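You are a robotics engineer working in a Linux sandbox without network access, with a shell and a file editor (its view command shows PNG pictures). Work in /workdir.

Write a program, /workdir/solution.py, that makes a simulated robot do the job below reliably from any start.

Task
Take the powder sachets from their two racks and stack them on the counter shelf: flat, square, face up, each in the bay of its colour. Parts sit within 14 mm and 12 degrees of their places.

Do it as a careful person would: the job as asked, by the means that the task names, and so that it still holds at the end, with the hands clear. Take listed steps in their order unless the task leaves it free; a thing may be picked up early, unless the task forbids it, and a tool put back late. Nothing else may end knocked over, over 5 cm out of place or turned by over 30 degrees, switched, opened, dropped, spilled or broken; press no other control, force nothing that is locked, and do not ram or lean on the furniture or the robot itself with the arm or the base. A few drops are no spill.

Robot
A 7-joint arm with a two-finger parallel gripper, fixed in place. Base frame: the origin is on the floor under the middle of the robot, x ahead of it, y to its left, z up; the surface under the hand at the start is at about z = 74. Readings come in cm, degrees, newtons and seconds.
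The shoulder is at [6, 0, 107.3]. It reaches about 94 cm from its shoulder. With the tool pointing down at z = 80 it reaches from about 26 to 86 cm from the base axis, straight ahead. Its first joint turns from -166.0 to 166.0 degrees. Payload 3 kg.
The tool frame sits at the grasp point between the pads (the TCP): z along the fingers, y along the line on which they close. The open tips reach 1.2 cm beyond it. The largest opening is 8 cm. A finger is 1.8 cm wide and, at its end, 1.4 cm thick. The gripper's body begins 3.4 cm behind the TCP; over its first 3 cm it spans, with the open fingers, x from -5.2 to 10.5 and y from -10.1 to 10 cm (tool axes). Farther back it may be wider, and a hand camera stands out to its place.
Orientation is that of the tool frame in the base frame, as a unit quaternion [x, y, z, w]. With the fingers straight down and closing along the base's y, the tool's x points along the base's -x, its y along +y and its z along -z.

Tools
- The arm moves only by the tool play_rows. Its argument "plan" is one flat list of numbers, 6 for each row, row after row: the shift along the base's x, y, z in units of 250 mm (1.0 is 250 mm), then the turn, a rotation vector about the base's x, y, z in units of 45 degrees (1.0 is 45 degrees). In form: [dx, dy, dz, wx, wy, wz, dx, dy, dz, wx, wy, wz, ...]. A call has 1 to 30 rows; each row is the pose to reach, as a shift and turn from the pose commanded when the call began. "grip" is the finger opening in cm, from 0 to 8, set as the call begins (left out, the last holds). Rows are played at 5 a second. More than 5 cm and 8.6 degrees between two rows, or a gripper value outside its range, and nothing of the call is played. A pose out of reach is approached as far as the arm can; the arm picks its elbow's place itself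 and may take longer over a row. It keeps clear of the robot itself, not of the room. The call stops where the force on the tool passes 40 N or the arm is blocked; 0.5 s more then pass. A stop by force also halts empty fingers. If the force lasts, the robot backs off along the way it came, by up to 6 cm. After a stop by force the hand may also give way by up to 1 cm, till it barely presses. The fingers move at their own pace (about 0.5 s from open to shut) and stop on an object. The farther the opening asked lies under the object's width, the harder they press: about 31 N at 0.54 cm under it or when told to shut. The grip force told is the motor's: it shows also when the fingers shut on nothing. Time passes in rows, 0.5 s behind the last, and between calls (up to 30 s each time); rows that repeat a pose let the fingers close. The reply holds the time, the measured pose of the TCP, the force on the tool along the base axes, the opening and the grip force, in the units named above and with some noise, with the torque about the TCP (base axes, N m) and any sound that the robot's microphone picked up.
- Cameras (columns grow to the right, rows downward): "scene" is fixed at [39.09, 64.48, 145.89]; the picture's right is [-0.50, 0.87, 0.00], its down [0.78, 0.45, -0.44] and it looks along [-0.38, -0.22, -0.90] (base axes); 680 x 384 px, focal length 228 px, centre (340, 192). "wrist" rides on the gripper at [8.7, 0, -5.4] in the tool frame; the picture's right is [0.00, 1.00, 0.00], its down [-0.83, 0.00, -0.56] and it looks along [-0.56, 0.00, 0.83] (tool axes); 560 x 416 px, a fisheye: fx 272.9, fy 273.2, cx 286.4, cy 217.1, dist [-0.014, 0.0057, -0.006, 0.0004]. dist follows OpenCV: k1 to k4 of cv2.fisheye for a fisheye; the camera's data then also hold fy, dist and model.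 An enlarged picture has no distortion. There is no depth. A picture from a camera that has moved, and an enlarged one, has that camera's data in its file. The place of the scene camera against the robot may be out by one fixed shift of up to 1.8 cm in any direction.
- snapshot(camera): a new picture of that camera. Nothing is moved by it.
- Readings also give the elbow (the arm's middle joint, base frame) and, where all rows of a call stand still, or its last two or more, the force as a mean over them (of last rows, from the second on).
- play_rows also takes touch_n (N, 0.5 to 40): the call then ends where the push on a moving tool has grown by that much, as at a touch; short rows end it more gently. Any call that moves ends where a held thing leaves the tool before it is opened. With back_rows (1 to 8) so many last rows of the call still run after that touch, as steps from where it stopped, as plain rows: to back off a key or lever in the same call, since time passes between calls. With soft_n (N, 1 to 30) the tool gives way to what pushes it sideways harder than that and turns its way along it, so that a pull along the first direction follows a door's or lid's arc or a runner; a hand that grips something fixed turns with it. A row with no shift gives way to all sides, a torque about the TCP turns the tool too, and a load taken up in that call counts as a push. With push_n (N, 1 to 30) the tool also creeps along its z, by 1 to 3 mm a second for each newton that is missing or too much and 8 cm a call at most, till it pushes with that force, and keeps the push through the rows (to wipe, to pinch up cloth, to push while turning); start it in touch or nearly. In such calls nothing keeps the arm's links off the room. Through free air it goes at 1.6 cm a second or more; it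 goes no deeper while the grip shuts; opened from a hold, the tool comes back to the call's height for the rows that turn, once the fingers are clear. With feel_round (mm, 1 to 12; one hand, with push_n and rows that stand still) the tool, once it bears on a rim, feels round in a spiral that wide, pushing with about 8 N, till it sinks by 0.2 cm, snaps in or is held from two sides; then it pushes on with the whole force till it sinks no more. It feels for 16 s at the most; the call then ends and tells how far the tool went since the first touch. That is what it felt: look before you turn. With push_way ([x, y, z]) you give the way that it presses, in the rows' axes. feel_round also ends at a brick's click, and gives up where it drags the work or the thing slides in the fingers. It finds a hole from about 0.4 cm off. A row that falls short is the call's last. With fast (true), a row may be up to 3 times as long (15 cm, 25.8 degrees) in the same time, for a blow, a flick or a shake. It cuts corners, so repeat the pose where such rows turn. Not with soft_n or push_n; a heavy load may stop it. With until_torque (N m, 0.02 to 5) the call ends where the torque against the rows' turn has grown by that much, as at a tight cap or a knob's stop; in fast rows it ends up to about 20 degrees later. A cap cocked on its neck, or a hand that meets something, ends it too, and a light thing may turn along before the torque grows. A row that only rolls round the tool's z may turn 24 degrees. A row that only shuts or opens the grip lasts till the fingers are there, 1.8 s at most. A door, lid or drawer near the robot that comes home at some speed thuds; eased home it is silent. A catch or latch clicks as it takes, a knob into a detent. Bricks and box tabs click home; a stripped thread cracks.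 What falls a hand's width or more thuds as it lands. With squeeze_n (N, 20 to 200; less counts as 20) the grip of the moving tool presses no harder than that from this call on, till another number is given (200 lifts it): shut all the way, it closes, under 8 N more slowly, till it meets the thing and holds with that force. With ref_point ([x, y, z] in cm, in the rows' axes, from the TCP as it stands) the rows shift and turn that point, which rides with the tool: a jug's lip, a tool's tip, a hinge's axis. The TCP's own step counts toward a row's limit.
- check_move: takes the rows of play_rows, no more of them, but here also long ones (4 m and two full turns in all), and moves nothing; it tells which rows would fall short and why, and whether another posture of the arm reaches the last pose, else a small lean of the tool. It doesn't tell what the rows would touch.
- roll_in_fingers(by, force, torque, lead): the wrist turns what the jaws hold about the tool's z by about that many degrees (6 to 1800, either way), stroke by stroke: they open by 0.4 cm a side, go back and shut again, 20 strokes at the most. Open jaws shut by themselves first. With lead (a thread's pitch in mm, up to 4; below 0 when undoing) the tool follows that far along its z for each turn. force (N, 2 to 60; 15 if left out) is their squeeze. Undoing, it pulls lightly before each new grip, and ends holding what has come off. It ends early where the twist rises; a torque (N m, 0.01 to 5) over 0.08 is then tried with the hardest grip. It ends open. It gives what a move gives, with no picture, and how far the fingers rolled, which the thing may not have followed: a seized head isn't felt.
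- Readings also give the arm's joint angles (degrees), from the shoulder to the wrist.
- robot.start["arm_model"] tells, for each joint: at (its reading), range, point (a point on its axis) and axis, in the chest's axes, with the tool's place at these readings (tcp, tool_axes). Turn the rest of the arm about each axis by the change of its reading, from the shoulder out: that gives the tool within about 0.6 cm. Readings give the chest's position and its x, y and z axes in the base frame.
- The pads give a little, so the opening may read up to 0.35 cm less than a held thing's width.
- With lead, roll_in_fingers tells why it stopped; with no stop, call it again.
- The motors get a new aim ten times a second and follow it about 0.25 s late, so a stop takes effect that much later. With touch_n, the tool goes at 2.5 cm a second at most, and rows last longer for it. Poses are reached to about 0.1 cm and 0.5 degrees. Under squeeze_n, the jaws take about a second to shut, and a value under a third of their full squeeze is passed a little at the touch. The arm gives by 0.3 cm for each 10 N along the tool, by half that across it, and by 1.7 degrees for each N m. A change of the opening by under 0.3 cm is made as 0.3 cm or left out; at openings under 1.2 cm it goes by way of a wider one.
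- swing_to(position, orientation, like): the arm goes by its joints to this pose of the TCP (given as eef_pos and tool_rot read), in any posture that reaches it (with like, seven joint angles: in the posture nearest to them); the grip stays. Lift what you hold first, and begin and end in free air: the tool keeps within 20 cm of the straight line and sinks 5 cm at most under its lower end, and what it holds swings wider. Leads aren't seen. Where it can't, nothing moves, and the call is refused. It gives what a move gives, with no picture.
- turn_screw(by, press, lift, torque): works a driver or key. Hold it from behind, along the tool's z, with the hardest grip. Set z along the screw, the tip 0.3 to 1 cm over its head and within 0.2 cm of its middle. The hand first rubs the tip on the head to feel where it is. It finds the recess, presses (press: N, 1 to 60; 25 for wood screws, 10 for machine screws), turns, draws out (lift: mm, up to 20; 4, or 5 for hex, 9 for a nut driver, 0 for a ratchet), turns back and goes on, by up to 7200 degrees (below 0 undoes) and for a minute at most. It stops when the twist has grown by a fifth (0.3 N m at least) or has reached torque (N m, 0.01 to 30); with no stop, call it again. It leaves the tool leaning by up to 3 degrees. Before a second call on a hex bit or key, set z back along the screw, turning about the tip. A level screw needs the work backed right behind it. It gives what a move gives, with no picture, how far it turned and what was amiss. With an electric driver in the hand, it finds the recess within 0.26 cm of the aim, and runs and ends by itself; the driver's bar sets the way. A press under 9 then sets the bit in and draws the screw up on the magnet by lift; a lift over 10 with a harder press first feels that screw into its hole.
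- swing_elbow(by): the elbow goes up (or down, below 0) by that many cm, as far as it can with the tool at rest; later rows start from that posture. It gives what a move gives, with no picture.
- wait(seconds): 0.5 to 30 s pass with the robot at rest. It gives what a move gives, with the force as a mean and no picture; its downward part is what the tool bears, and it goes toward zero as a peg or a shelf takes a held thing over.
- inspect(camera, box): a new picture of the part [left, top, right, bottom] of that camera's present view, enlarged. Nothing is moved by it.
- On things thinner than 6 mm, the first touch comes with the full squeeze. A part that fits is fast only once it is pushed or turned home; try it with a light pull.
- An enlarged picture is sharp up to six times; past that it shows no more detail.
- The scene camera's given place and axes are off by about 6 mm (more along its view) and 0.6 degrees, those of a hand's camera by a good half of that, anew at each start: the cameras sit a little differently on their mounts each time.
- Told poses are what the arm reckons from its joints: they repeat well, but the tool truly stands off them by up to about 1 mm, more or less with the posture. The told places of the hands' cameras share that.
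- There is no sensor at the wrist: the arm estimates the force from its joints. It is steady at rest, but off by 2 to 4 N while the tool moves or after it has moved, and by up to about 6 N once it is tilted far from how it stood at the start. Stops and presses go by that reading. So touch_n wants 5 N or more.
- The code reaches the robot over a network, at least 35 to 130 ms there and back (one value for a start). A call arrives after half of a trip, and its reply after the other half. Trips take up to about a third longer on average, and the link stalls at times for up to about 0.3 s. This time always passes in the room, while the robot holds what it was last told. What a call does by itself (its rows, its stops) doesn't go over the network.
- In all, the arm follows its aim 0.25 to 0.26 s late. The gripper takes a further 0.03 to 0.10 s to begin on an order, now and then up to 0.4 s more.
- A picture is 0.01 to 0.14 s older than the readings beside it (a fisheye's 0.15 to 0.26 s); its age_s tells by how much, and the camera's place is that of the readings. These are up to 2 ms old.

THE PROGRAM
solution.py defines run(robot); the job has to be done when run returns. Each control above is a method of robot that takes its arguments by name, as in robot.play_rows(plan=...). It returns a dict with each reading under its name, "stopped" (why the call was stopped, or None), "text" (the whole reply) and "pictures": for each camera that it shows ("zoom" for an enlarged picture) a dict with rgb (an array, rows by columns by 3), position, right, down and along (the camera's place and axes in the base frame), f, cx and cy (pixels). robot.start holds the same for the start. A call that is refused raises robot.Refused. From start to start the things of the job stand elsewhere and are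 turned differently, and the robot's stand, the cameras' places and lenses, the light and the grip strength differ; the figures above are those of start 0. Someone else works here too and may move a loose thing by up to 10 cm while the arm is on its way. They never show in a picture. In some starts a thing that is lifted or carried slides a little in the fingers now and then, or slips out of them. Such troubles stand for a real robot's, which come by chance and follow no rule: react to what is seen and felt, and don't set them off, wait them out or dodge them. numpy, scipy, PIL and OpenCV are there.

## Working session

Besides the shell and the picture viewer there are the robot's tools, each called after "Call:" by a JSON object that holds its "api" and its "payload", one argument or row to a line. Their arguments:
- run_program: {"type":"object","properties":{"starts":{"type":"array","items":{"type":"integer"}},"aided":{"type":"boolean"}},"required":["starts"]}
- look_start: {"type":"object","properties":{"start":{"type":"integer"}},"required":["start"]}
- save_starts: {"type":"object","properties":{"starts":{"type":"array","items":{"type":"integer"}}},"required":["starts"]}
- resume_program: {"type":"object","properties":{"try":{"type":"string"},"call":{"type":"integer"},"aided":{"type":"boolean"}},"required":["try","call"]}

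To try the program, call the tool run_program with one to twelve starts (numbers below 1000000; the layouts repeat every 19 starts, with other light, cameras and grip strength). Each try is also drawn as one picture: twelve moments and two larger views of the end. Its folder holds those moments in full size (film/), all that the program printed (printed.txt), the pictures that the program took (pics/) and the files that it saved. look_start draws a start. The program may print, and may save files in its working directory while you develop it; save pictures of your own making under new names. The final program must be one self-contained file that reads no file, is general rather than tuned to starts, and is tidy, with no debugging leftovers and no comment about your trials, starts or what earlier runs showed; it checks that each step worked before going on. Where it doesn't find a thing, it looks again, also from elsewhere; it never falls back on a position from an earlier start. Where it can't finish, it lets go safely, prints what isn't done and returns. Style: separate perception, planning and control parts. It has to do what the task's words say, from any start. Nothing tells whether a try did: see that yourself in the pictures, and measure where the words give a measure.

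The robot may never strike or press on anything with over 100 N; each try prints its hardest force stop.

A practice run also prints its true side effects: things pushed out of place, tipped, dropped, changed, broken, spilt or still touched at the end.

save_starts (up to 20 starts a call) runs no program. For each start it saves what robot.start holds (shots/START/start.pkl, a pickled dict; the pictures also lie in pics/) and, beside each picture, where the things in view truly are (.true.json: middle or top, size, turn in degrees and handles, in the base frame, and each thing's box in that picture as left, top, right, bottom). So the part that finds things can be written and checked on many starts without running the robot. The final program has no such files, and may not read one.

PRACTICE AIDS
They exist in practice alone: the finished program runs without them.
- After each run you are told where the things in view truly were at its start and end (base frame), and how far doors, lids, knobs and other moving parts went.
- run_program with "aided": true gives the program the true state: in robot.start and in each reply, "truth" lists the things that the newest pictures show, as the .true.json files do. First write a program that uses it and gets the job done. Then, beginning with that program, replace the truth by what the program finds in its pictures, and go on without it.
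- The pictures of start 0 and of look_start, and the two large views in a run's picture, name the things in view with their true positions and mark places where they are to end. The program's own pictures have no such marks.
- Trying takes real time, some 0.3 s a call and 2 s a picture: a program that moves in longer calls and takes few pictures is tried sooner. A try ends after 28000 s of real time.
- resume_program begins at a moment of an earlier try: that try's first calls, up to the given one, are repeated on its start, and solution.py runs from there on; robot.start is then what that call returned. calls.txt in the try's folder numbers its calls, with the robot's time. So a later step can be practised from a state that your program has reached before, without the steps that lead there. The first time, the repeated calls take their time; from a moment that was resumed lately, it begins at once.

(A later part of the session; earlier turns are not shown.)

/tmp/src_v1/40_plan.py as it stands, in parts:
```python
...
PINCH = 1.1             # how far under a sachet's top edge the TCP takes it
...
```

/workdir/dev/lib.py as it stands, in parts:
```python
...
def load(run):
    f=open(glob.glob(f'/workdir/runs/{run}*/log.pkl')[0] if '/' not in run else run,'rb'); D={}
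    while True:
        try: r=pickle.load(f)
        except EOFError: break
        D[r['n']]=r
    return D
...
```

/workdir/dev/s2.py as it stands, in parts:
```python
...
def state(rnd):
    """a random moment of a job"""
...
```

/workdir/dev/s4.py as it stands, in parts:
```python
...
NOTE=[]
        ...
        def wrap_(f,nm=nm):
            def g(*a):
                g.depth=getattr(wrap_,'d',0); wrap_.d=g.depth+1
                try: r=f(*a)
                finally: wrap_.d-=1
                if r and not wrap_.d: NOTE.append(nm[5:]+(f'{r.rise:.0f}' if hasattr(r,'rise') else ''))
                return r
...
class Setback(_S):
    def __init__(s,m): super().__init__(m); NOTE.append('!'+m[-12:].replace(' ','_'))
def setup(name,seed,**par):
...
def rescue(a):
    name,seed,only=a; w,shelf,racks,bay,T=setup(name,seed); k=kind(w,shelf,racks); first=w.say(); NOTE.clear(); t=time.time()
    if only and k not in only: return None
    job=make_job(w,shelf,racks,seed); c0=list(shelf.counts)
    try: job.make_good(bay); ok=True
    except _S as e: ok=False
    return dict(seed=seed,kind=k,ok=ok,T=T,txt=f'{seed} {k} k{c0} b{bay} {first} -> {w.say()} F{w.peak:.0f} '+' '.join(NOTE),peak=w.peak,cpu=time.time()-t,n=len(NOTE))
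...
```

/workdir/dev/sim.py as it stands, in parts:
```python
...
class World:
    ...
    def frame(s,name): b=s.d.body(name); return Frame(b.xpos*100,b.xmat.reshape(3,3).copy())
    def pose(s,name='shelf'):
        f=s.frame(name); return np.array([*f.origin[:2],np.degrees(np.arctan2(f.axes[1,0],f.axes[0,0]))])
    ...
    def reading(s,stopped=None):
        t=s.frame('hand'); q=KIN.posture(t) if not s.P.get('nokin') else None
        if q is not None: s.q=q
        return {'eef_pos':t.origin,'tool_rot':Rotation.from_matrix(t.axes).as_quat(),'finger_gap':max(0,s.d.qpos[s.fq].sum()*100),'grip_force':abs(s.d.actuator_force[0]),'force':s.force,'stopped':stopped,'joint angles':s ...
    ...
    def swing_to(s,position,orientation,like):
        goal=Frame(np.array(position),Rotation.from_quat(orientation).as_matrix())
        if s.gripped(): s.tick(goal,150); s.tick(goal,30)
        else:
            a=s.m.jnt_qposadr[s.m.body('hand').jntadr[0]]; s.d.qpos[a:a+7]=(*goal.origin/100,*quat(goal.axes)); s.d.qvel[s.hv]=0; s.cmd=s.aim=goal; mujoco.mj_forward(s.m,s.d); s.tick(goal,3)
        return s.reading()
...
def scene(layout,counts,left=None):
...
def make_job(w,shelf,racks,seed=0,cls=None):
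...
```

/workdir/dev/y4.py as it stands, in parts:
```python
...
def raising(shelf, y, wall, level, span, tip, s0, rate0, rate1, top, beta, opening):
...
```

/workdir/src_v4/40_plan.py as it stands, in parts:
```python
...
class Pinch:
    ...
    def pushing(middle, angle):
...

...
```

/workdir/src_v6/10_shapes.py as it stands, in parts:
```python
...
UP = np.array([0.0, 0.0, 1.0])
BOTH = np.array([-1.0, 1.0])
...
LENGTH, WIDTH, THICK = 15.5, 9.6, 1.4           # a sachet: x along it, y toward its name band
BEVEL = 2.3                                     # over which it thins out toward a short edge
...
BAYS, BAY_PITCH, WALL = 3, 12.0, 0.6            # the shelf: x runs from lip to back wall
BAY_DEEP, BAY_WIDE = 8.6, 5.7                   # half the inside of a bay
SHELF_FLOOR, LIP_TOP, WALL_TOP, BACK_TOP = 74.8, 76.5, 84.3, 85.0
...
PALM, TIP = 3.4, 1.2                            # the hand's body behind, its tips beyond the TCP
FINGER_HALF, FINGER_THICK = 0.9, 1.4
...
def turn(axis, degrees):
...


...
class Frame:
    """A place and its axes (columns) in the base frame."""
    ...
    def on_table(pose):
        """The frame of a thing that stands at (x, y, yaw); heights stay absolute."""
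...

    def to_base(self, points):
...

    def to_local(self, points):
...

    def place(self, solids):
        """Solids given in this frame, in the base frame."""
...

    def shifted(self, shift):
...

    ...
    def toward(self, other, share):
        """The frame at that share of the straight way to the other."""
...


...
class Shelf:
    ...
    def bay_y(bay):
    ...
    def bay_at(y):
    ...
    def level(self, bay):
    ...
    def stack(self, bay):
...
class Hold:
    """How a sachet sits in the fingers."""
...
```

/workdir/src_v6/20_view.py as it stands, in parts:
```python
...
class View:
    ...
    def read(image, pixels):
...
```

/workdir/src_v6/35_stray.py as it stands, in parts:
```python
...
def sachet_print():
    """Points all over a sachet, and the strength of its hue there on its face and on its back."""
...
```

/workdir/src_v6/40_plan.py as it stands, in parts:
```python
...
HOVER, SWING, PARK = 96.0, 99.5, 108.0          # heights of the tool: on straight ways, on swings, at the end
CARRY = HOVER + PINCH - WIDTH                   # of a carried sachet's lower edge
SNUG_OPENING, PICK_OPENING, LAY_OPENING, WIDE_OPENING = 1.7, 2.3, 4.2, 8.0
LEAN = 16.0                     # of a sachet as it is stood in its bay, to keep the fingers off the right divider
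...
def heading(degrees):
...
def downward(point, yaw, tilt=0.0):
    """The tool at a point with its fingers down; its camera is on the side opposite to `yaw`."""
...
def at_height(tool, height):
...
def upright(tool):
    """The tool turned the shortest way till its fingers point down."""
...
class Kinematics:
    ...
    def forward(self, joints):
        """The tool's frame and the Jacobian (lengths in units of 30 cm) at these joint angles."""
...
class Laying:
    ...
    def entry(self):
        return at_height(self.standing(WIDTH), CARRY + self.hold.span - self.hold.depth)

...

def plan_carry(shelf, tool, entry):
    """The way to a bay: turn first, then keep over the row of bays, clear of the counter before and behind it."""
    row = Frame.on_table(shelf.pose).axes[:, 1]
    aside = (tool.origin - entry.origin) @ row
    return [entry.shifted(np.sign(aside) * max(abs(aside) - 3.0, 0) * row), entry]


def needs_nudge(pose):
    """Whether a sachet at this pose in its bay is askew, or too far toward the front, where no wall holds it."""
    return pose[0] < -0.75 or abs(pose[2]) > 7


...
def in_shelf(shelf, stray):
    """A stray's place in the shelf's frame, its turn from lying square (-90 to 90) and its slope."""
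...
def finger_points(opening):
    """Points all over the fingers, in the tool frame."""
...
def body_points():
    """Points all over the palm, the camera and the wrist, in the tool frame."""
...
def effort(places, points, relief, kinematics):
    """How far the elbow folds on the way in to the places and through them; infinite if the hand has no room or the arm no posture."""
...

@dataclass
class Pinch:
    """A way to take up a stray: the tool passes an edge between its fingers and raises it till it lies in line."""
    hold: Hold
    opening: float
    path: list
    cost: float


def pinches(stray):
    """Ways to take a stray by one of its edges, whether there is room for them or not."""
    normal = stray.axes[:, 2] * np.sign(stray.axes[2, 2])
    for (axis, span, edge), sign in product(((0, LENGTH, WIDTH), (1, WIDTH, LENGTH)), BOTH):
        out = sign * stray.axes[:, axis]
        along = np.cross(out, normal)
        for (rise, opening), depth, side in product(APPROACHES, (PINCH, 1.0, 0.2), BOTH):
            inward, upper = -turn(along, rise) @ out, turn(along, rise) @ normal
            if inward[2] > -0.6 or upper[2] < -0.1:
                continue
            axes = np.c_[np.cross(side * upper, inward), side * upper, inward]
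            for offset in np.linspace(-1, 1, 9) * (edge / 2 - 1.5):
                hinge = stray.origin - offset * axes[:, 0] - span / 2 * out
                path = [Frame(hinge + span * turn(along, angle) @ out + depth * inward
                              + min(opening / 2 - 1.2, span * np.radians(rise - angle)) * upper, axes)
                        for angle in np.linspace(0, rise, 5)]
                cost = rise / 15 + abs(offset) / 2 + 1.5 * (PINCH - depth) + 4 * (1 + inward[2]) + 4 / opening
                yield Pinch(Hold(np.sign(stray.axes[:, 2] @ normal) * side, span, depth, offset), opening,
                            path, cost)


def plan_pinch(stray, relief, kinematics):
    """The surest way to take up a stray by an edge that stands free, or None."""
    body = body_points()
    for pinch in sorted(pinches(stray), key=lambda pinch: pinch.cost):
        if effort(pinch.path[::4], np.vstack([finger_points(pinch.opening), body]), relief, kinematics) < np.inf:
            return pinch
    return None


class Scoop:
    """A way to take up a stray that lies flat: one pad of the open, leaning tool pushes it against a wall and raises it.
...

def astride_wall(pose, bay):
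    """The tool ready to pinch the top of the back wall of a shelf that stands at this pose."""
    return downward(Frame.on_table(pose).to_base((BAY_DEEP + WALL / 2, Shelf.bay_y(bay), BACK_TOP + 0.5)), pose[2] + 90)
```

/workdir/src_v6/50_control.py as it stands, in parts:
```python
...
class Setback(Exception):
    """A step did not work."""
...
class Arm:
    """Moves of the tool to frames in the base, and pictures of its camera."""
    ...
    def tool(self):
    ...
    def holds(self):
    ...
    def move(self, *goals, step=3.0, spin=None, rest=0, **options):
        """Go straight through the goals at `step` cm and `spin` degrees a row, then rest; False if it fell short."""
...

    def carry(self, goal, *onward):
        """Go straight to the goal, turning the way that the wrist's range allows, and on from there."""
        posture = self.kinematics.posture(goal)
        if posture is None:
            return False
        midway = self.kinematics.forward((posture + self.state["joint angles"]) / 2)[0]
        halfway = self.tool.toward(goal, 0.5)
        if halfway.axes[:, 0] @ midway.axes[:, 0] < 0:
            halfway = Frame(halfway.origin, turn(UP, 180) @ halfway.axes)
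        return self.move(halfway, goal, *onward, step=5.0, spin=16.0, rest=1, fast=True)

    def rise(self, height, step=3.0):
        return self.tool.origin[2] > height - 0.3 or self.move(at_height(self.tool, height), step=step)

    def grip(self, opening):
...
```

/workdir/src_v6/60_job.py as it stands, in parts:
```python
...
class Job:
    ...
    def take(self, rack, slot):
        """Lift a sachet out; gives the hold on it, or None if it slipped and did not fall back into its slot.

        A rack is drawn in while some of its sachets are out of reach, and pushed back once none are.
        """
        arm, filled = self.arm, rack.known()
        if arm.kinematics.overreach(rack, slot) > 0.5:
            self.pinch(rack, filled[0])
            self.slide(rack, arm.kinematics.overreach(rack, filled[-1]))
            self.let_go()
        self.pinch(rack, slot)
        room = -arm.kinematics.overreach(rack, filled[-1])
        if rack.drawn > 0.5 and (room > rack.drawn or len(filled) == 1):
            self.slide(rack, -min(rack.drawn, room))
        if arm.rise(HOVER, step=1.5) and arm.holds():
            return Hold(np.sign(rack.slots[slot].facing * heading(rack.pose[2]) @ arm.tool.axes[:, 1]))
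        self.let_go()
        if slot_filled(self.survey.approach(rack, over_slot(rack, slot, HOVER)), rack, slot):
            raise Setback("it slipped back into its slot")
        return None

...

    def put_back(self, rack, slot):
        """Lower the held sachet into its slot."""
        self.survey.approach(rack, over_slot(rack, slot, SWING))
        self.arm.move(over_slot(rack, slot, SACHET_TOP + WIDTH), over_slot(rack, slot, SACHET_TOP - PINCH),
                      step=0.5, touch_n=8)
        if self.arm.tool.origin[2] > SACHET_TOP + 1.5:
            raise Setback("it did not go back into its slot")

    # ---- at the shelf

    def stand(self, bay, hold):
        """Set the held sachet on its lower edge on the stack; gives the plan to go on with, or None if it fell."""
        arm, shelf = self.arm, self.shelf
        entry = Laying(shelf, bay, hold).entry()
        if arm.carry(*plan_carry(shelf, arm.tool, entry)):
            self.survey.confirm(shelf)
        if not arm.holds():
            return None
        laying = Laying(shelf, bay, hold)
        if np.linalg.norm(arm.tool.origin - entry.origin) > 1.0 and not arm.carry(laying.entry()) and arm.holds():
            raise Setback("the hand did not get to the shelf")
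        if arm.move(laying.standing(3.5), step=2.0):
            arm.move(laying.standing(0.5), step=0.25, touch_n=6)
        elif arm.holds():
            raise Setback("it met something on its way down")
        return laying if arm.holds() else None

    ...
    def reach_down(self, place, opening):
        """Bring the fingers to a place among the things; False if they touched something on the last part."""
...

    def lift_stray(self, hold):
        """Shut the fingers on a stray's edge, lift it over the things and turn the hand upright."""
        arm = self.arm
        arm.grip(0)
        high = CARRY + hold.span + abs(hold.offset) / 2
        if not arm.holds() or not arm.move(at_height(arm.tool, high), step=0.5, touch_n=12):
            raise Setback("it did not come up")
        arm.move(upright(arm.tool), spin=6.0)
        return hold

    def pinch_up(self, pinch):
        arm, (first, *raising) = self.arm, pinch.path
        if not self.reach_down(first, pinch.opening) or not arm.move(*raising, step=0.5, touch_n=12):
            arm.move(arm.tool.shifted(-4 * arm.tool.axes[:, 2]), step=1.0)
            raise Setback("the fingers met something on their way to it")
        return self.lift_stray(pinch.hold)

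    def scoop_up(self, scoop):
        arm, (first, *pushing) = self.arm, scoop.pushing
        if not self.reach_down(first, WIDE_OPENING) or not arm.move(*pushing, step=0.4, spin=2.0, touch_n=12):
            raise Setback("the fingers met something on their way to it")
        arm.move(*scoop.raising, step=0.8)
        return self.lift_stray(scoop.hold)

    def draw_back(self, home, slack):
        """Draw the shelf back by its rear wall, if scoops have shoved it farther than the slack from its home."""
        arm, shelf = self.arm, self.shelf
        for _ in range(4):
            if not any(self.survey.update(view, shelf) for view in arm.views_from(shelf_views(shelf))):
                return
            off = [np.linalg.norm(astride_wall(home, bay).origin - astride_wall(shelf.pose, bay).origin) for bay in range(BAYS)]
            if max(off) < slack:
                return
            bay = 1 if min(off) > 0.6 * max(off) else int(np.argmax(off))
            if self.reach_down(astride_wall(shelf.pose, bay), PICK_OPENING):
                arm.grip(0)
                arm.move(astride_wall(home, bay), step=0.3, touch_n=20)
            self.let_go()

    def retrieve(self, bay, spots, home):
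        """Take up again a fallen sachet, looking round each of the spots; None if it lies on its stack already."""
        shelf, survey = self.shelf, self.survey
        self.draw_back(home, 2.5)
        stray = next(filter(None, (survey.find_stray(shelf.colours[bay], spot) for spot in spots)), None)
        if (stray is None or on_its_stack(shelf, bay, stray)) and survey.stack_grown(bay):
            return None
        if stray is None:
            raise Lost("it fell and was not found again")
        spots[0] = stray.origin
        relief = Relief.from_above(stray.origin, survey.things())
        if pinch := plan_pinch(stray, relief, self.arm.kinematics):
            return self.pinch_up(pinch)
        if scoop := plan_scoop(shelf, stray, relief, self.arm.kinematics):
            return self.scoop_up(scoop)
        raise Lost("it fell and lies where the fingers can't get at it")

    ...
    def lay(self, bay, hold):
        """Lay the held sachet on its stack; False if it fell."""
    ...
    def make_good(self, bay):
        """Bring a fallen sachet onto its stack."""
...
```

```bash
cd /workdir && python3 - <<'E'
exec(open('dev/lib.py').read())
import json,pickle
L=pickle.load(open('dev/layouts.pkl','rb'))
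for k in sorted(L):
    fs=glob.glob(f'shots/{k}/*scene*.true.json')+glob.glob(f'shots/{k}/pics/*scene*.true.json')
    T=json.load(open(fs[0])); T=T if isinstance(T,list) else T.get('things',T)
    F=Frame.on_table(L[k]['shelf']['pose'])
    o=[]
    for t in T:
        if 'sachet' in t['name'] or 'shelf' in t['name']: continue
        c=F.to_local(t.get('centre') or t.get('top')); o.append(f"{t['name'][-10:]}({c[0]:.0f},{c[1]:.0f})")
    print(k,'base',F.to_local((6,0,0))[:2].round(0),' '.join(o))
E
```

```text
0 base [-53.   7.] 
1 base [-47.  -8.] 
2 base [-52.   7.] 
3 base [-47.  -8.] 
4 base [-46.  -4.] 
5 base [-62.  -3.] 
6 base [-48.   7.] 
7 base [-57.   2.] 
8 base [-52.  -3.] 
9 base [-63.  -8.] 
10 base [-58.  -8.] 
11 base [-52.  17.] 
12 base [-41.  -9.] 
13 base [-57.  -8.] 
14 base [-52.   2.] 
15 base [-52.  -3.] 
16 base [-52.   2.] 
17 base [-48.   2.] 
18 base [-53.   2.] 
```

```bash
cd /workdir && ls shots/0 shots/0/pics 2>/dev/null | head -20; python3 - <<'E'
import glob,cv2,numpy as np,json
ims=[]
for k in (1,5,9,12):
    f=sorted(glob.glob(f'shots/{k}/**/*scene.png',recursive=True))[0]; ims.append(cv2.imread(f))
cv2.imwrite('/tmp/v.png',np.vstack([np.hstack(ims[:2]),np.hstack(ims[2:])]))
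E
```

```text
shots/0:
pics
start.pkl

shots/0/pics:
000_scene.json
000_scene.png
000_scene.true.json
000_wrist.json
000_wrist.png
000_wrist.true.json
```

View /tmp/v.png

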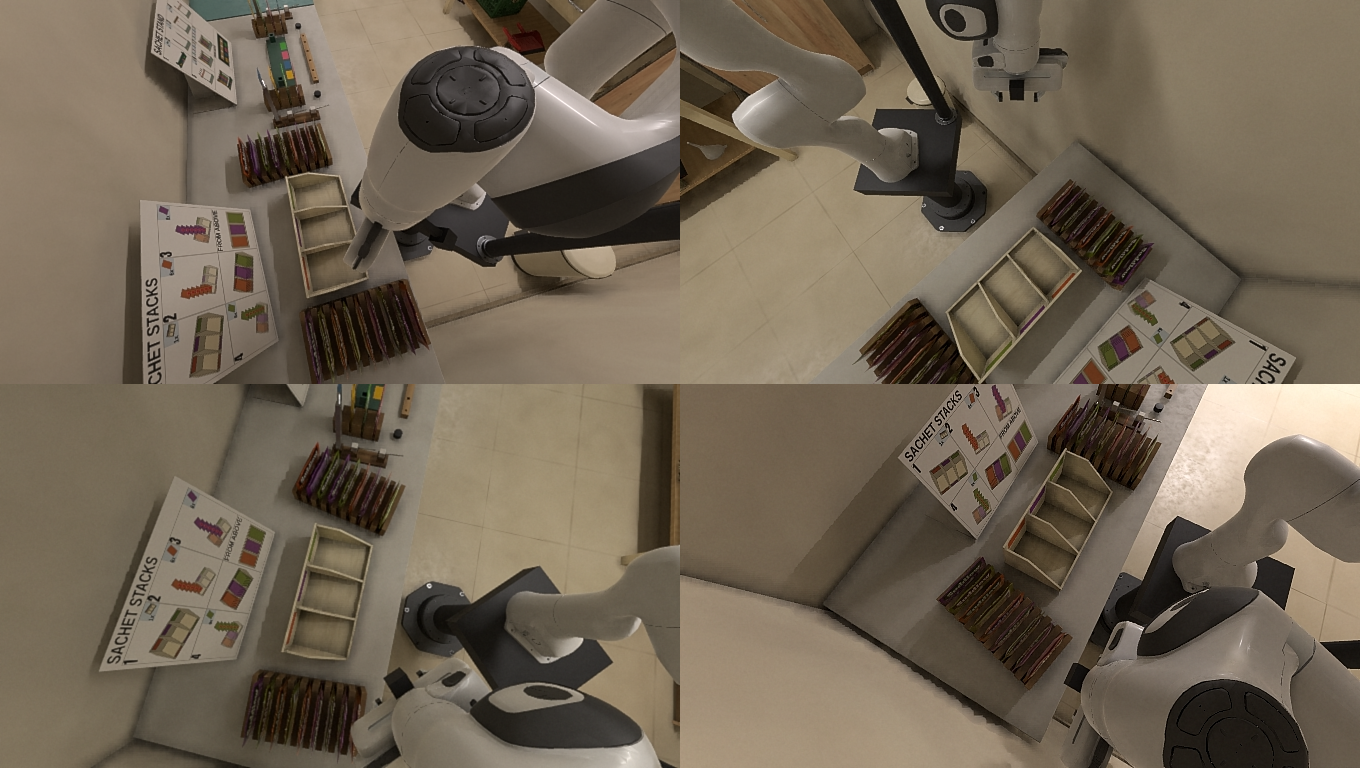

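```bash
cd /workdir && export OMP_NUM_THREADS=1 OPENBLAS_NUM_THREADS=1 && cat > dev/s5.py <<'E'
# shut-first pinch of an overhanging edge
exec(open('/workdir/dev/sim.py').read())
from multiprocessing import Pool
def one(a):
    rise,depth,span,first,seed=a; rnd=np.random.default_rng(seed)
    shelf,racks=scene(0,(0,0,0)); r=racks[0]; r.slots=[None]*9; F=Frame.on_table(r.pose)
    st=Frame(F.to_base((0,8.15+3.-span/2,80.22)),F.axes@turn(UP,0 if span==WIDTH else 90))
    w=World(shelf,racks,downward((35,15,110),30),st,nokin=1,mu=rnd.uniform(.25,.33),pad=rnd.uniform(.6,.7)); arm=Arm(w)
    out=F.axes[:,1]; normal=UP; along=np.cross(out,normal); inward,upper=-turn(along,rise)@out,turn(along,rise)@normal
    axes=np.c_[np.cross(upper,inward),upper,inward]; hinge=st.origin-span/2*out+rnd.normal(0,.2,3)
    gap=lambda a:(depth+TIP)*np.tan(np.radians(a))
    path=[Frame(hinge+span*turn(along,a)@out+depth*inward+gap(rise-a)/2*upper,axes) for a in np.linspace(0,rise,5)]
    op=min(8,gap(rise)+3.2)
    w.swing_to(path[0].shifted(-5*inward).origin,Rotation.from_matrix(axes).as_quat(),None); arm.state=w.reading()
    arm.grip(op); ok=arm.move(path[0],step=.3,touch_n=6)
    if first: arm.grip(0)
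    g0=arm.gap; arm.move(*path[1:],step=.5); arm.grip(0); arm.move(at_height(arm.tool,104),step=1); arm.move(upright(arm.tool),spin=6); arm.move(rest=15)
    l=arm.tool.to_local(w.frame('stray').origin)
    return arm.holds(),g0,arm.gap,span/2-l[2],w.peak,ok
with Pool(2) as p:
  for span in (WIDTH,LENGTH):
    for rise in (45,55,62):
      for depth in (0,.5,1.2):
        R=np.array(p.map(one,[(rise,depth,span,1,s) for s in range(8)]),float); h=R[:,0]>0
        print(span,rise,depth,'held',h.sum(),'g0 %.1f'%R[:,1].mean(),'gap',R[h,2].round(1),'depth',R[h,3].round(1),'F',R[:,4].max().round(),'free',R[:,5].sum(),flush=True)
E
time python3 dev/s5.py
```

```text
9.6 45 0 held 2 g0 1.9 gap [0.5 0.5] depth [-1.1 -1.1] F 27.0 free 8.0
9.6 45 0.5 held 7 g0 2.4 gap [0.8 0.9 0.9 1.  1.4 0.6 0.8] depth [-0.6 -0.5 -0.5 -0.4  0.5 -1.  -0.6] F 29.0 free 8.0
9.6 45 1.2 held 8 g0 3.1 gap [1.4 1.4 1.4 1.4 1.4 1.4 1.4 1.4] depth [1.4 1.3 1.2 1.5 1.7 1.1 0.9 1.4] F 28.0 free 8.0
9.6 55 0 held 0 g0 2.1 gap [] depth [] F 34.0 free 8.0
9.6 55 0.5 held 7 g0 3.3 gap [1.4 1.  0.8 1.4 1.4 0.7 1.4] depth [ 0.5 -0.4 -0.7  0.5  0.7 -0.9  0.6] F 28.0 free 8.0
9.6 55 1.2 held 8 g0 4.1 gap [1.4 1.4 1.4 1.4 1.4 1.4 1.4 1.4] depth [1.3 1.2 1.1 1.3 1.7 1.1 1.  1.4] F 30.0 free 8.0
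9.6 62 0 held 4 g0 2.8 gap [0.5 0.6 0.6 0.6] depth [-1. -1. -1. -1.] F 35.0 free 8.0
9.6 62 0.5 held 8 g0 4.1 gap [1.4 0.9 0.7 1.4 1.4 0.7 0.6 1.4] depth [ 0.3 -0.5 -0.8  0.4  0.5 -0.8 -1.   0.5] F 33.0 free 8.0
9.6 62 1.2 held 8 g0 4.8 gap [1.4 1.4 1.4 1.4 1.4 1.4 1.4 1.4] depth [1.2 1.1 1.1 1.3 1.2 1.1 1.1 1.3] F 42.0 free 8.0
15.5 45 0 held 2 g0 1.7 gap [0.5 0.5] depth [-1.1 -1.2] F 28.0 free 8.0
15.5 45 0.5 held 7 g0 2.5 gap [0.8 0.8 0.7 0.8 1.  0.6 0.8] depth [-0.5 -0.5 -0.6 -0.4 -0.1 -0.9 -0.5] F 28.0 free 8.0
15.5 45 1.2 held 8 g0 3.1 gap [1.4 1.4 1.4 1.4 1.4 1.4 1.4 1.4] depth [1.2 1.2 1.1 1.1 1.2 1.2 1.1 1.2] F 27.0 free 8.0
15.5 55 0 held 0 g0 2.1 gap [] depth [] F 33.0 free 8.0
15.5 55 0.5 held 8 g0 3.4 gap [0.8 0.7 0.6 0.8 0.9 0.6 0.5 0.9] depth [-0.4 -0.6 -0.8 -0.4 -0.2 -0.9 -1.2 -0.3] F 31.0 free 8.0
15.5 55 1.2 held 8 g0 4.1 gap [1.4 1.4 1.4 1.4 1.4 1.4 1.4 1.4] depth [1.1 1.2 1.1 1.1 1.2 1.2 1.1 1.2] F 32.0 free 8.0
15.5 62 0 held 0 g0 3.1 gap [] depth [] F 34.0 free 8.0
15.5 62 0.5 held 8 g0 4.1 gap [0.7 0.6 0.5 0.8 0.8 0.5 0.5 0.8] depth [-0.6 -0.8 -1.1 -0.5 -0.5 -1.1 -1.2 -0.5] F 31.0 free 8.0
15.5 62 1.2 held 8 g0 5.1 gap [1.4 1.4 1.4 1.4 1.4 1.4 1.4 1.4] depth [1.2 1.2 1.1 1.2 1.2 1.2 1.1 1.2] F 33.0 free 8.0
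real	0m39.907s
user	1m15.816s
sys	0m0.121s
```

```bash
cd /workdir && python3 - <<'E'
import re
p='src/40_plan.py'; s=open(p).read()
def rep(a,b,cnt=1):
    global s
    assert s.count(a)>=1,a
    s=s.replace(a,b,cnt)
rep("""CARRY = HOVER + PINCH - WIDTH                   # of a carried sachet's lower edge
""","""CARRY, ENTRY = 86.7, 88.4                       # of a carried sachet's lower edge: on its way, over its bay
LANE = 2.5                      # in the shelf's frame: where sachets are carried along it
""")
s=re.sub(r"AT_LIP = .*\n","",s)
s=re.sub(r"APPROACHES = .*\n","RISES = (0, 15, 30, 45, 55, 62)                 # out of a stray's plane, at which the fingers may come to it\n",s)
rep("CARRY + self.hold.span - self.hold.depth)","ENTRY + self.hold.span - self.hold.depth)")
a=s.index("def plan_carry"); b=s.index("def needs_nudge")
s=s[:a]+'''def plan_carry(shelf, tool, entry):
    """The way to a bay, low over the rack and the row of bays: into the lane, then turning, then along it."""
    frame, turned = Frame.on_table(shelf.pose), upright(entry).axes
    (_, first, _), (_, last, height) = frame.to_local([tool.origin, entry.origin])
    inside = np.clip(first, -BAY_PITCH, BAY_PITCH)
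    legs = ((first + np.clip(inside - first, -3, 3), tool.axes), (inside, turned), (last, turned))
    return [Frame(frame.to_base((LANE, y, height + CARRY - ENTRY)), axes) for y, axes in legs] + [entry]


'''+s[b:]
a=s.index("@dataclass\nclass Pinch"); b=s.index("def astride_wall")
s=s[:a]+'''@dataclass
class Pinch:
    """A way to take up a stray: the fingers shut on an edge, at a slant if need be, and raise it till it lies in line."""
    hold: Hold
    bite: float         # the opening at which both fingers meet it
    opening: float
    path: list
    cost: float


def pinches(stray):
    """Ways to take a stray by one of its edges, whether there is room for them or not."""
    normal = stray.axes[:, 2] * np.sign(stray.axes[2, 2])
    for (axis, span, edge), sign, rise in product(((0, LENGTH, WIDTH), (1, WIDTH, LENGTH)), BOTH, RISES):
        out = sign * stray.axes[:, axis]
        along = np.cross(out, normal)
        inward, upper = -turn(along, rise) @ out, turn(along, rise) @ normal
        if inward[2] > -0.6 or upper[2] < -0.1:
            continue
        angles = np.linspace(0, rise, 5)
        arc = stray.origin + span * (np.array([turn(along, angle) @ out for angle in angles]) - out / 2)
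        for depth, slack, side, shift in product((PINCH, 1.2, 0.5), (3.0, 1.6), BOTH, np.linspace(-1, 1, 9) * (edge / 2 - 1.5)):
            axes = np.c_[side * np.cross(upper, inward), side * upper, inward]
            slants = (depth + TIP) * np.tan(np.radians(rise - angles))
            path = [Frame(point - shift * axes[:, 0] + depth * inward + slant / 2 * upper, axes) for point, slant in zip(arc, slants)]
            cost = rise / 20 + abs(shift) / 2 + 2 / depth + 4 * (1 + inward[2]) + 3 / slack + span / 6
            hold, bite = Hold(np.sign(stray.axes[:, 2] @ normal) * side, span, depth, shift), slants[0] + 1.0
            yield Pinch(hold, bite, min(bite + slack, WIDE_OPENING), path, cost)


def plan_pinch(stray, relief, kinematics, tried=()):
    """The surest way to take up a stray by an edge that stands free, unlike those tried; or None."""
    body = body_points()
    for pinch in sorted(pinches(stray), key=lambda pinch: pinch.cost):
        points = np.vstack([finger_points(pinch.opening), finger_points(pinch.bite), body])
        fresh = all(np.linalg.norm(pinch.path[0].origin - place.origin) > 1.5 for place in tried)
        if fresh and effort(pinch.path[::4], points, relief, kinematics) < np.inf:
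            return pinch
    return None


def plan_push(stray, relief, kinematics, tried=()):
    """Places of the open tool that push a flat stray along till one of its edges overhangs; or None."""
    body, points = np.vstack([finger_points(WIDE_OPENING - 2), body_points()]), stray.to_base(sachet_print()[0])
    for distance, (axis, span), sign in product(np.arange(2.0, 14.0, 1.5), ((0, LENGTH), (1, WIDTH)), BOTH):
        yaw = np.degrees(np.arctan2(*sign * stray.axes[1::-1, axis]))
        way = heading(yaw)
        clearance = relief.clearance(points + np.linspace(0, distance + 0.7, 8)[:, None, None] * way)
        leading = (points - stray.origin) @ way > 1.5
        if clearance.min() < -0.3 or clearance[-1, leading].min() > THICK:
            continue
        edge = stray.to_base(-sign * span / 2 * np.eye(3)[axis]) + (TIP - 0.35) * UP
        for facing in (0, 180):
            path = [downward(edge + (step - FINGER_HALF) * way, yaw + facing) for step in (-0.8, distance / 2, distance + 0.7)]
            if effort(path, body, relief, kinematics) < np.inf:
                if plan_pinch(stray.shifted(distance * way), relief, kinematics, tried):
                    return path
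                break
    return None


class Scoop:
    """A way to take up a stray that lies flat on a stack: one pad of the open tool raises it against the back wall.

    The edge holds on the pad by friction alone, so the way keeps cutting into the wall, and the light shelf
    gives by about a centimetre.
    """
    FIRST_LEAN, SINK = 15.0, 0.8

    def __init__(self, shelf, stray, side, lean):
        (x, y, _), yaw, _ = in_shelf(shelf, stray)
        bay = shelf.bay_at(y)
        self.shelf, self.side, self.lean, self.level, self.y = shelf, side, lean, shelf.level(bay), shelf.bay_y(bay)
        low, high = self.level + LOW, max(self.level + 0.25, LIP_TOP + 0.55)
        middles = [(np.array([x, y, 0]) - 1.5 * heading(yaw), yaw)]
        middles += [(np.array([self.touching(angle), self.y, 0]), angle) for angle in np.linspace(yaw, 0, 5)]
        self.pushing = [self.pad(middle - LENGTH / 2 * heading(angle) + high * UP, self.FIRST_LEAN, angle) for middle, angle in middles]
        self.pushing.append(self.pad((BAY_DEEP - LENGTH, self.y, low), self.FIRST_LEAN))
        self.raising = [self.bearing(slope, self.level + THICK / 2 - low) for slope in np.r_[0:16:2.5, 20:66 - lean:5]]
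        self.raising.append(self.in_line())
        face = np.sign(stray.axes[2, 2] * self.raising[-1].axes[:, 1] @ heading(shelf.pose[2]))
        self.hold = Hold(face, LENGTH, PINCH - 0.3)

    @staticmethod
    def touching(yaw):
        """The x of the sachet's middle as it meets the wall at that angle."""
        return BAY_DEEP - np.abs(heading(yaw)) @ (LENGTH / 2, WIDTH / 2, 0)

    def leaning(self, lean, yaw=0.0):
        """The axes of the tool as it leans away from the wall, and its directions toward the wall and to the wrist."""
        leaning = turn(UP, self.shelf.pose[2] + yaw) @ turn((0, 1, 0), -lean)
        return leaning @ downward(UP, 90 * self.side).axes, leaning[:, 0], leaning[:, 2]

    def pad(self, point, lean, yaw=0.0, depth=0.0):
        """The tool with the near finger's pad at a point in the shelf's frame, `depth` from its tip."""
        axes, ahead, back = self.leaning(lean, yaw)
        return Frame(Frame.on_table(self.shelf.pose).to_base(point) + WIDE_OPENING / 2 * ahead + (TIP - depth) * back, axes)

    def bearing(self, slope, depth):
        """The tool as it bears the near edge; once the sachet is steep, that edge slides up the pad."""
        sin, cos = np.sin(np.radians(slope)), np.cos(np.radians(slope))
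        x = BAY_DEEP + np.interp(slope, (0, 10, 45), (0.2, 0.75, 1.7)) - LENGTH * cos
        z = self.level + LENGTH * sin + max(THICK / 2 - BEVEL * sin, -self.SINK)
        return self.pad((x, self.y, z), np.interp(slope, (7, 20), (self.FIRST_LEAN, self.lean)),
                        depth=np.interp(slope + self.lean, (58, 75), (depth, 2.5)))

    def in_line(self):
        axes, _, back = self.leaning(self.lean)
        foot = Frame.on_table(self.shelf.pose).to_base((BAY_DEEP + 1.0, self.y, self.level - self.SINK))
        return Frame(foot + (LENGTH - PINCH) * back, axes)
LOW = 0.05


def plan_scoop(shelf, stray, relief, kinematics):
    """The way to take up a stray that lies flat and lengthwise on a stack, or None."""
    (x, y, z), yaw, slope = in_shelf(shelf, stray)
    bay = shelf.bay_at(y)
    in_bay = abs(x) < BAY_DEEP and abs(y - shelf.bay_y(bay)) < 3 and abs(yaw) < 35
    if not in_bay or not shelf.counts[bay] or z > shelf.level(bay) + 2.5 or slope > 15:
        return None
    for lean, side in product((20.0, 15.0), BOTH):
        scoop = Scoop(shelf, stray, side, lean)
        if effort([scoop.pushing[0], *scoop.raising[::4], scoop.raising[-1]], body_points(), relief, kinematics) < np.inf:
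            return scoop
    return None


'''+s[b:]
open(p,'w').write(s)

p='src/50_control.py'; s=open(p).read()
a=s.index("    def carry("); b=s.index("    def rise(")
s=s[:a]+'''    def carry(self, first, turned, *onward):
        """Go through these places; from the first to the second, turn the way that the wrist's range allows."""
        posture = self.kinematics.posture(turned)
        if posture is None:
            return False
        midway = self.kinematics.forward((posture + self.state["joint angles"]) / 2)[0]
        halfway = first.toward(turned, 0.5)
        if halfway.axes[:, 0] @ midway.axes[:, 0] < 0:
            halfway = Frame(halfway.origin, turn(UP, 180) @ halfway.axes)
        return self.move(first, halfway, turned, *onward, step=5.0, spin=20.0, rest=1, fast=True)

'''+s[b:]
open(p,'w').write(s)

p='src/60_job.py'; s=open(p).read()
rep("if arm.rise(HOVER, step=1.5) and arm.holds():","if arm.rise(CARRY + WIDTH - PINCH, step=1.5) and arm.holds():")
rep("""        if np.linalg.norm(arm.tool.origin - entry.origin) > 1.0 and not arm.carry(laying.entry()) and arm.holds():
""","""        if np.linalg.norm(arm.tool.origin - entry.origin) > 1.0:
""")
a=s.index("    def put_back("); b=s.index("    # ---- at the shelf")
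s=s[:a]+s[b:]
a=s.index("    def lift_stray("); b=s.index("    def draw_back")
s=s[:a]+'''    def lift_stray(self, hold):
        """Lift a pinched stray over the things and turn the hand upright."""
        arm = self.arm
        high = ENTRY + hold.span - hold.depth + abs(hold.offset) / 2
        if not arm.holds() or not arm.move(at_height(arm.tool, high), step=0.5, touch_n=12):
            raise Setback("it did not come up")
        arm.move(upright(arm.tool), spin=6.0)
        return hold

    def pinch_up(self, pinch):
        arm, (first, *raising) = self.arm, pinch.path
        if not self.reach_down(first, pinch.opening):
            arm.move(arm.tool.shifted(-4 * arm.tool.axes[:, 2]), step=1.0)
            raise Setback("the fingers met something on their way to it")
        arm.grip(0)
        arm.move(*raising, step=0.8)
        return self.lift_stray(pinch.hold)

    def scoop_up(self, scoop):
        arm, (first, *pushing) = self.arm, scoop.pushing
        if not self.reach_down(first, WIDE_OPENING) or not arm.move(*pushing, step=0.4, spin=2.0, touch_n=12):
            raise Setback("the fingers met something on their way to it")
        arm.move(*scoop.raising, step=0.8)
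        arm.grip(0)
        return self.lift_stray(scoop.hold)

    def push_along(self, path):
        if self.reach_down(path[0], WIDE_OPENING - 2):
            self.arm.move(*path[1:], step=0.5, touch_n=8)
        self.arm.move(self.arm.tool.toward(path[0], 0.2))

'''+s[b:]
rep("def retrieve(self, bay, spots, home):","def retrieve(self, bay, spots, home, tried):")
rep("""        if pinch := plan_pinch(stray, relief, self.arm.kinematics):
            return self.pinch_up(pinch)
        if scoop := plan_scoop(shelf, stray, relief, self.arm.kinematics):
            return self.scoop_up(scoop)
""","""        if pinch := plan_pinch(stray, relief, self.arm.kinematics, tried):
            tried.append(pinch.path[0])
            return self.pinch_up(pinch)
        if scoop := plan_scoop(shelf, stray, relief, self.arm.kinematics):
            return self.scoop_up(scoop)
        if abs(stray.axes[2, 2]) > 0.95 and (path := plan_push(stray, relief, self.arm.kinematics)):
            self.push_along(path)
            raise Setback("it lies too flat to be pinched")
""")
rep("bay, spots, home)\n","bay, spots, home, [])\n")
open(p,'w').write(s)
E
sed -i 's/^route(.aligned.*/&\nroute("R",lambda x,y,a,by,sh,b,sd,xl=2.5,z=86.4:A((x,y,z,a),(xl,y-3*sd,z,a),(xl,12*sd,z,end(a,sd)),(xl,by-1.5,z,end(a,sd)),(0,by-1.5,88,end(a,sd))))/' dev/s2.py
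python3 - <<'E'
p='/workdir/dev/s4.py'; s=open(p).read()
s=s.replace("(f'{r.rise:.0f}' if hasattr(r,'rise') else '')","(f'{np.degrees(np.arctan((r.bite-1)/(r.hold.depth+TIP))):.0f}{\"LS\"[r.hold.span>10]}{r.hold.depth:.0f}' if hasattr(r,'bite') else '')").replace("NOTE.append(nm[5:]+","NOTE.append(dict(pinch='P',scoop='scoop',push='push')[nm[5:]]+")
s=s.replace("NOTE.append('!'+m[-12:].replace(' ','_'))","NOTE.append('!'+next((v for k,v in (('come up','miss'),('way to it','met'),('too flat',''),('get at it','NOPLAN'),('found again','GONE'),('again and','AGAIN')) if k in m),m[-12:].replace(' ','_')))")
s=s.replace("    try: job.make_good(bay); ok=True","    lay=job.lay; job.lay=lambda b,h:(lambda r:(NOTE.append('laid' if r else 'fell'),r)[1])(lay(b,h))\n    try: job.make_good(bay); ok=True")
open(p,'w').write(s)
E
export OMP_NUM_THREADS=1 OPENBLAS_NUM_THREADS=1; cat > dev/fails.sh <<'E'
#!/bin/sh
grep ${1:-FAIL} /tmp/s4.txt | sed -E 's/ +/ /g; s/, /,/g; s/\[ /[/g; s/^(ok|FAIL) //' | cut -c1-${2:-150}
E
chmod +x dev/fails.sh; (time timeout 570 python3 dev/s4.py R "range(100)") 2>&1 | tail -5; dev/fails.sh
```

```text
R lost time 0.998 of 2.90 peak 71 cpu 5.1 | bayflat 18/24 counter 0/5 onlip 0/2 racktop 4/6 steep 40/52 tilted 6/11

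real	4m24.558s
user	8m21.368s
sys	0m0.418s
3 bayflat k[1,0,0] b2 [0.4 -12.2 75.5] y3 s0 dn -> [0.4 -12.2 75.5] y3 s0 dn F0 !NOPLAN
4 bayflat k[6,6,4] b2 [-0.6 -11.8 81.3] y-6 s0 dn -> [5.2 -12.8 82.1] y4 s66 up F7 scoop !miss P0S2 laid P0S2 laid P0S2 laid P0S2 laid P0S2 laid P0S2 
33 bayflat k[5,1,1] b0 [0.5 12. 82.7] y-1 s0 dn -> [7.9 12.7 82.5] y-0 s90 up F20 scoop !miss P0S2 laid P0S2 laid P0S2 laid P0S2 !miss P0S2 laid P0S2 
52 bayflat k[6,4,1] b1 [0.1 -12.7 77. ] y1 s0 dn -> [6.5 -0.7 82.9] y22 s76 up F6 scoop laid P0S2 laid P0S2 laid P0S2 laid P0S2 laid P0S2 laid !AGAIN 
61 bayflat k[4,1,1] b0 [0.7 -0.8 77. ] y0 s0 dn -> [6.5 11.7 83.3] y-1 s76 up F30 scoop laid P0S2 laid P0S2 laid P0S2 laid P0S2 laid P0S2 laid !AGAIN 
70 bayflat k[4,1,1] b0 [0.1 -11.3 77. ] y0 s0 dn -> [-16.6 11.8 74.7] y-80 s0 up F11 scoop laid !NOPLAN
8 counter k[3,1,1] b0 [-14.5 -16.1 74.7] y90 s0 up -> [-14.5 -16.1 74.7] y90 s0 up F0 !NOPLAN
28 counter k[6,6,3] b2 [-17.9 -13.3 74.7] y2 s0 up -> [-17.9 -13.3 74.7] y2 s0 up F0 !NOPLAN
35 counter k[4,1,1] b0 [-16. 11.4 74.7] y81 s0 up -> [-16. 11.4 74.7] y81 s0 up F0 !NOPLAN
96 counter k[6,6,1] b2 [-18.9 -20.7 74.7] y13 s0 up -> [-18.9 -20.7 74.7] y13 s0 up F0 !NOPLAN
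97 counter k[6,5,1] b1 [-20.4 -10.3 74.7] y-15 s0 up -> [-20.4 -10.3 74.7] y-15 s0 up F0 !NOPLAN
47 onlip k[6,6,1] b2 [-15.3 -12.4 76. ] y39 s11 up -> [-15.3 -12.4 76. ] y39 s11 up F0 !NOPLAN
62 onlip k[6,3,1] b1 [-16.6 0.6 75.6] y-0 s9 dn -> [-16.6 0.6 75.6] y-0 s9 dn F0 !NOPLAN
80 racktop k[6,6,1] b2 [2.6 -30.3 80.2] y-89 s0 dn -> [2.6 -30.3 80.2] y-89 s0 dn F0 !NOPLAN
82 racktop k[6,6,5] b2 [-2.2 24.4 80.2] y13 s0 up -> [-19.7 -13.4 74.7] y-4 s0 up F17 P62S0 fell !NOPLAN
1 steep k[6,2,1] b1 [2.9 33.2 82.1] y83 s36 dn -> [-19.3 -6.9 74.7] y50 s0 up F50 P55L2 !miss P0L2 !miss !NOPLAN
6 steep k[6,2,1] b1 [5.1 21.8 77.6] y-1 s46 up -> [5.1 21.8 77.6] y-1 s46 up F0 !NOPLAN
7 steep k[6,4,1] b1 [-0.9 -11. 81.3] y26 s36 dn -> [-18. 5.4 74.7] y1 s0 dn F49 P55S2 !miss P0S2 !miss !NOPLAN
16 steep k[6,3,1] b1 [14. -30.7 79.3] y88 s90 up -> [14. -30.7 79.3] y88 s90 up F0 !NOPLAN
32 steep k[1,0,1] b1 [1. 23.3 78.6] y-3 s70 dn -> [1. 23.3 78.6] y-3 s70 dn F0 !NOPLAN
49 steep k[4,1,1] b0 [-1.1 -11. 81.2] y25 s36 dn -> [6.5 11.4 82.7] y18 s76 up F30 P45S2 !miss scoop laid P0S2 laid P0S2 laid P0S2 laid P0S2 laid P0S2
50 steep k[6,6,2] b2 [-0.7 -22.1 77.3] y0 s41 up -> [-0.7 -22.1 77.3] y0 s41 up F0 !NOPLAN
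58 steep k[3,1,1] b0 [-1.6 -13.5 81. ] y-59 s41 up -> [-18.2 8.4 74.7] y-10 s0 up F50 P45S2 !miss P0S2 !miss !NOPLAN
63 steep k[6,3,1] b1 [9.4 -25.2 80.9] y-71 s52 dn -> [0.2 0.3 78.8] y1 s17 up F39 P30L2 !miss P0L2 !miss P62S1 fell P0S2 laid P62S0 !miss P62S0 fell P
72 steep k[6,6,3] b2 [2.7 22.4 83.5] y47 s52 up -> [-0.1 -16.5 79.6] y-0 s83 up F25 P30L2 laid P0L1 laid P0L1 laid P0L2 laid P0L2 laid P0L1 laid !AGAI
86 steep k[6,4,1] b1 [-3.2 -10.6 80.7] y27 s32 dn -> [-21.2 3.3 74.7] y-13 s0 up F24 P62S2 laid !NOPLAN
92 steep k[6,3,1] b1 [1. -21.8 78. ] y-4 s54 up -> [1. -21.8 78. ] y-4 s54 up F0 !NOPLAN
17 tilted k[6,6,3] b2 [1.2 5.8 84.9] y-29 s14 up -> [19.3 -5.1 74.7] y-8 s0 up F22 P62L0 !miss P45S2 fell !NOPLAN
31 tilted k[6,6,4] b2 [2.7 -4.7 85.1] y-0 s8 up -> [-18.2 3.8 74.7] y-8 s0 dn F41 P62L2 !miss P0L2 !miss !NOPLAN
81 tilted k[5,1,1] b0 [0.6 12.2 83.9] y14 s11 dn -> [-20.8 14.4 74.7] y38 s0 dn F70 scoop !miss P62S1 !miss !NOPLAN
93 tilted k[6,6,5] b2 [3.1 8. 85.1] y4 s8 up -> [-73.5 -9.5 0.7] y-47 s0 up F71 push ! P45L2 laid scoop !miss P62S1 !miss !GONE
99 tilted k[6,2,1] b1 [-0.6 12.1 84.5] y-28 s6 up -> [0.4 0.8 81.7] y-90 s35 dn F61 P62L2 !miss P55S2 !its_way_down !its_way_down !its_way_down !its_w
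```

```bash
cd /workdir && export OMP_NUM_THREADS=1 OPENBLAS_NUM_THREADS=1; cat > dev/s6.py <<'E'
# one rescue, call by call
import sys; A_=sys.argv[1:]; sys.argv=sys.argv[:1]
exec(open('/workdir/dev/s4.py').read().split("if __name__=='__main__':\n    name")[0])
import inspect
def trace(seed,most):
    w,shelf,racks,bay,T=setup('R',seed); print('==',seed,shelf.counts,bay,w.say()); n=[0]
    pr=w.play_rows
    def play(**k):
        r=pr(**k); n[0]+=1; F=Frame.on_table(w.pose())
        who=next(f.function for f in inspect.stack()[1:] if f.function not in('move','grip','rise','swing','carry'))
        if n[0]<=most: print(' ',*NOTE,who,F.to_local(r['eef_pos']).round(1),'g%.1f F%.0f'%(r['finger_gap'],np.linalg.norm(r['force'])),r['stopped'] or '','|',w.say()); NOTE.clear()
        else: raise KeyboardInterrupt
        return r
    w.play_rows=play; job=make_job(w,shelf,racks,seed)
    try: job.make_good(bay)
    except (KeyboardInterrupt,_S): pass
for a in A_: trace(*map(int,a.split(':')))
E
python3 dev/s6.py 1:8 7:7 31:7 52:16 81:16 | sed -E 's/ +/ /g'
```

```text
== 1 [6, 2, 1] 1 [ 2.9 33.2 82.1] y83 s36 dn
 P55L2 reach_down [ 4.4 31.8 87.9] g8.0 F0 | [ 2.9 33.2 82.1] y83 s36 dn
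 reach_down [ 4.3 31.8 82.9] g8.0 F0 | [ 2.9 33.2 82.1] y83 s36 dn
 pinch_up [ 4.6 31.8 83.2] g5.5 F21 | [ 3.5 33.1 82.5] y83 s40 dn
 pinch_up [ 4.8 31.7 83.5] g5.0 F15 force | [ 4. 33.1 82.8] y83 s42 dn
 !miss let_go [ 5.7 31.6 84.4] g2.8 F37 force | [ 5.1 32.8 83. ] y83 s63 dn
 views_from [ 5.2 31.7 94.4] g1.4 F1 | [ 5.3 32.7 92.9] y83 s88 dn
 views_from [ 5.2 31.7 95.1] g1.4 F1 | [ 5.3 32.7 93.6] y83 s88 dn
 P0L2 reach_down [ 0.2 5.3 108.4] g4.0 F0 | [-19.3 -6.8 74.7] y50 s0 up
== 7 [6, 4, 1] 1 [ -0.9 -11. 81.3] y26 s36 dn
 P55S2 reach_down [ 2. -7.7 89. ] g8.0 F0 | [ -1. -11. 81.3] y26 s36 dn
 reach_down [ 0.9 -6.5 84.3] g8.0 F0 | [ -1. -11. 81.3] y26 s36 dn
 pinch_up [ 0.5 -5.8 84.9] g3.9 F27 | [ -0.4 -10.3 81.3] y37 s45 dn
 pinch_up [-0.3 -7. 87.5] g2.5 F18 force | [ -1.3 -10.8 82.5] y39 s56 dn
 !miss let_go [-0.3 -8. 95.7] g1.4 F1 | [ 0.9 -10. 89.4] y72 s88 dn
 P0S2 reach_down [ -2.6 0.5 108.7] g4.0 F0 | [-18. 5.4 74.7] y1 s0 dn
 reach_down [ -1.4 0.4 103.9] g4.0 F0 | [-18. 5.4 74.7] y1 s0 dn
== 31 [6, 6, 4] 2 [ 2.7 -4.7 85.1] y-0 s8 up
 P62L2 reach_down [ 2.2 -7.9 89.3] g8.0 F0 | [ 2.7 -4.7 85.1] y-0 s8 up
 reach_down [ 2.8 -5.7 84.9] g8.0 F4 | [ 2.7 -4.7 85.1] y-0 s8 up
 pinch_up [ 2.6 -5.7 86.4] g3.7 F37 force | [ 2.7 -4.6 86.2] y1 s27 up
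 pinch_up [ 2.4 -5.8 87.1] g2.9 F30 force | [ 2.6 -4.7 86.7] y0 s31 up
 !miss let_go [ 2.3 -5.7 95.3] g1.4 F1 | [ 2.5 -4.9 94.1] y1 s58 up
 P0L2 reach_down [ -2. 0.6 110.4] g4.0 F0 | [-18.2 3.8 74.7] y-8 s0 dn
 reach_down [ -2.8 0.6 105.6] g4.0 F0 | [-18.2 3.8 74.7] y-8 s0 dn
== 52 [6, 4, 1] 1 [ 0.1 -12.7 77. ] y1 s0 dn
 scoop reach_down [ -6.8 -12.5 84.6] g8.0 F0 | [ 0.1 -12.7 77. ] y1 s0 dn
 reach_down [ -6.8 -12.5 84.1] g8.0 F0 | [ 0.1 -12.7 77. ] y1 s0 dn
 reach_down [ -5.5 -12.6 79.2] g8.0 F0 | [ 0.1 -12.7 77. ] y1 s0 dn
 scoop_up [ -3.4 -12. 78.5] g8.0 F0 | [ 0.8 -12.8 77. ] y-0 s0 dn
 scoop_up [ 3.7 -11.8 88.1] g8.0 F0 | [ 3.9 -12.4 82.3] y-0 s55 dn
 scoop_up [ 3.7 -11.8 88.1] g1.4 F0 | [ 5.4 -12.1 83.2] y-1 s70 dn
 lift_stray [ 3.7 -11.8 102.2] g1.4 F1 | [ 5.4 -12.1 97.4] y-1 s70 dn
 lift_stray [ 3.7 -11.8 102.2] g1.4 F1 | [ 3.7 -12. 97.1] y61 s90 dn
 stand [ 1. 0.3 102.2] g1.4 F1 | [ 2.5 0.4 97.3] y-4 s74 up
 stand [ 1.9 0.1 97.6] g1.4 F1 | [ 3.3 0.2 92.7] y-1 s74 up
 stand [ 2.5 0. 94.5] g1.4 F1 | [ 3.9 0.2 89.6] y-1 s74 up
 tip_over [ 2.5 0.1 94.5] g2.3 F0 | [ 6.5 -0.4 83.1] y18 s76 up
 tip_over [ 0.5 0.1 93.6] g2.3 F0 | [ 6.5 -0.6 83. ] y19 s76 up
 tip_over [-3.7 0.2 89.3] g4.2 F0 | [ 6.5 -0.7 82.9] y21 s76 up
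 let_go [-3.7 0.2 96. ] g4.2 F0 | [ 6.5 -0.7 82.9] y22 s76 up
 P0S2 reach_down [ 3.2 -1.9 93.3] g4.0 F0 | [ 6.5 -0.7 82.9] y25 s76 up
== 81 [5, 1, 1] 0 [ 0.6 12.2 83.9] y14 s11 dn
 scoop reach_down [-6. 10.7 89.3] g8.0 F0 | [ 0.4 12.2 83.8] y13 s11 dn
 reach_down [-4.7 11. 84.5] g8.0 F0 | [ 0.3 12.2 83.8] y13 s11 dn
 scoop_up [-3.3 12. 84.5] g8.0 F12 | [ 1.7 12.1 83.9] y1 s12 dn
 scoop_up [ 4.9 12. 93.7] g8.0 F0 | [ 1.9 12. 84. ] y0 s13 dn
 scoop_up [ 4.9 12. 93.7] g0.0 F0 | [ 1.8 12. 84. ] y0 s12 dn
 !miss let_go [ 4.9 12. 93.7] g2.3 F0 | [ 1.8 12. 84. ] y0 s12 dn
 let_go [ 4.9 12. 96. ] g2.3 F0 | [ 1.7 12. 84. ] y0 s12 dn
 P62S1 reach_down [ 8. 12.3 90.5] g8.0 F0 | [ 1.6 12. 83.9] y0 s12 dn
 reach_down [ 6.9 12.1 85.6] g8.0 F0 | [ 1.5 12. 83.9] y0 s12 dn
 pinch_up [ 8.9 12.2 86.1] g1.0 F69 | [-19.1 14.1 74.9] y39 s3 dn
 pinch_up [ 9.1 12.2 86. ] g0.6 F12 force | [-20.8 14.4 74.7] y38 s0 dn
 lift_stray [ 9.1 12.2 86. ] g0.6 F0 force | [-20.8 14.4 74.7] y38 s0 dn
 !miss let_go [ 9.1 12.2 86. ] g2.3 F0 | [-20.8 14.4 74.7] y38 s0 dn
 let_go [ 9.1 12.2 96. ] g2.3 F0 | [-20.8 14.4 74.7] y38 s0 dn
```

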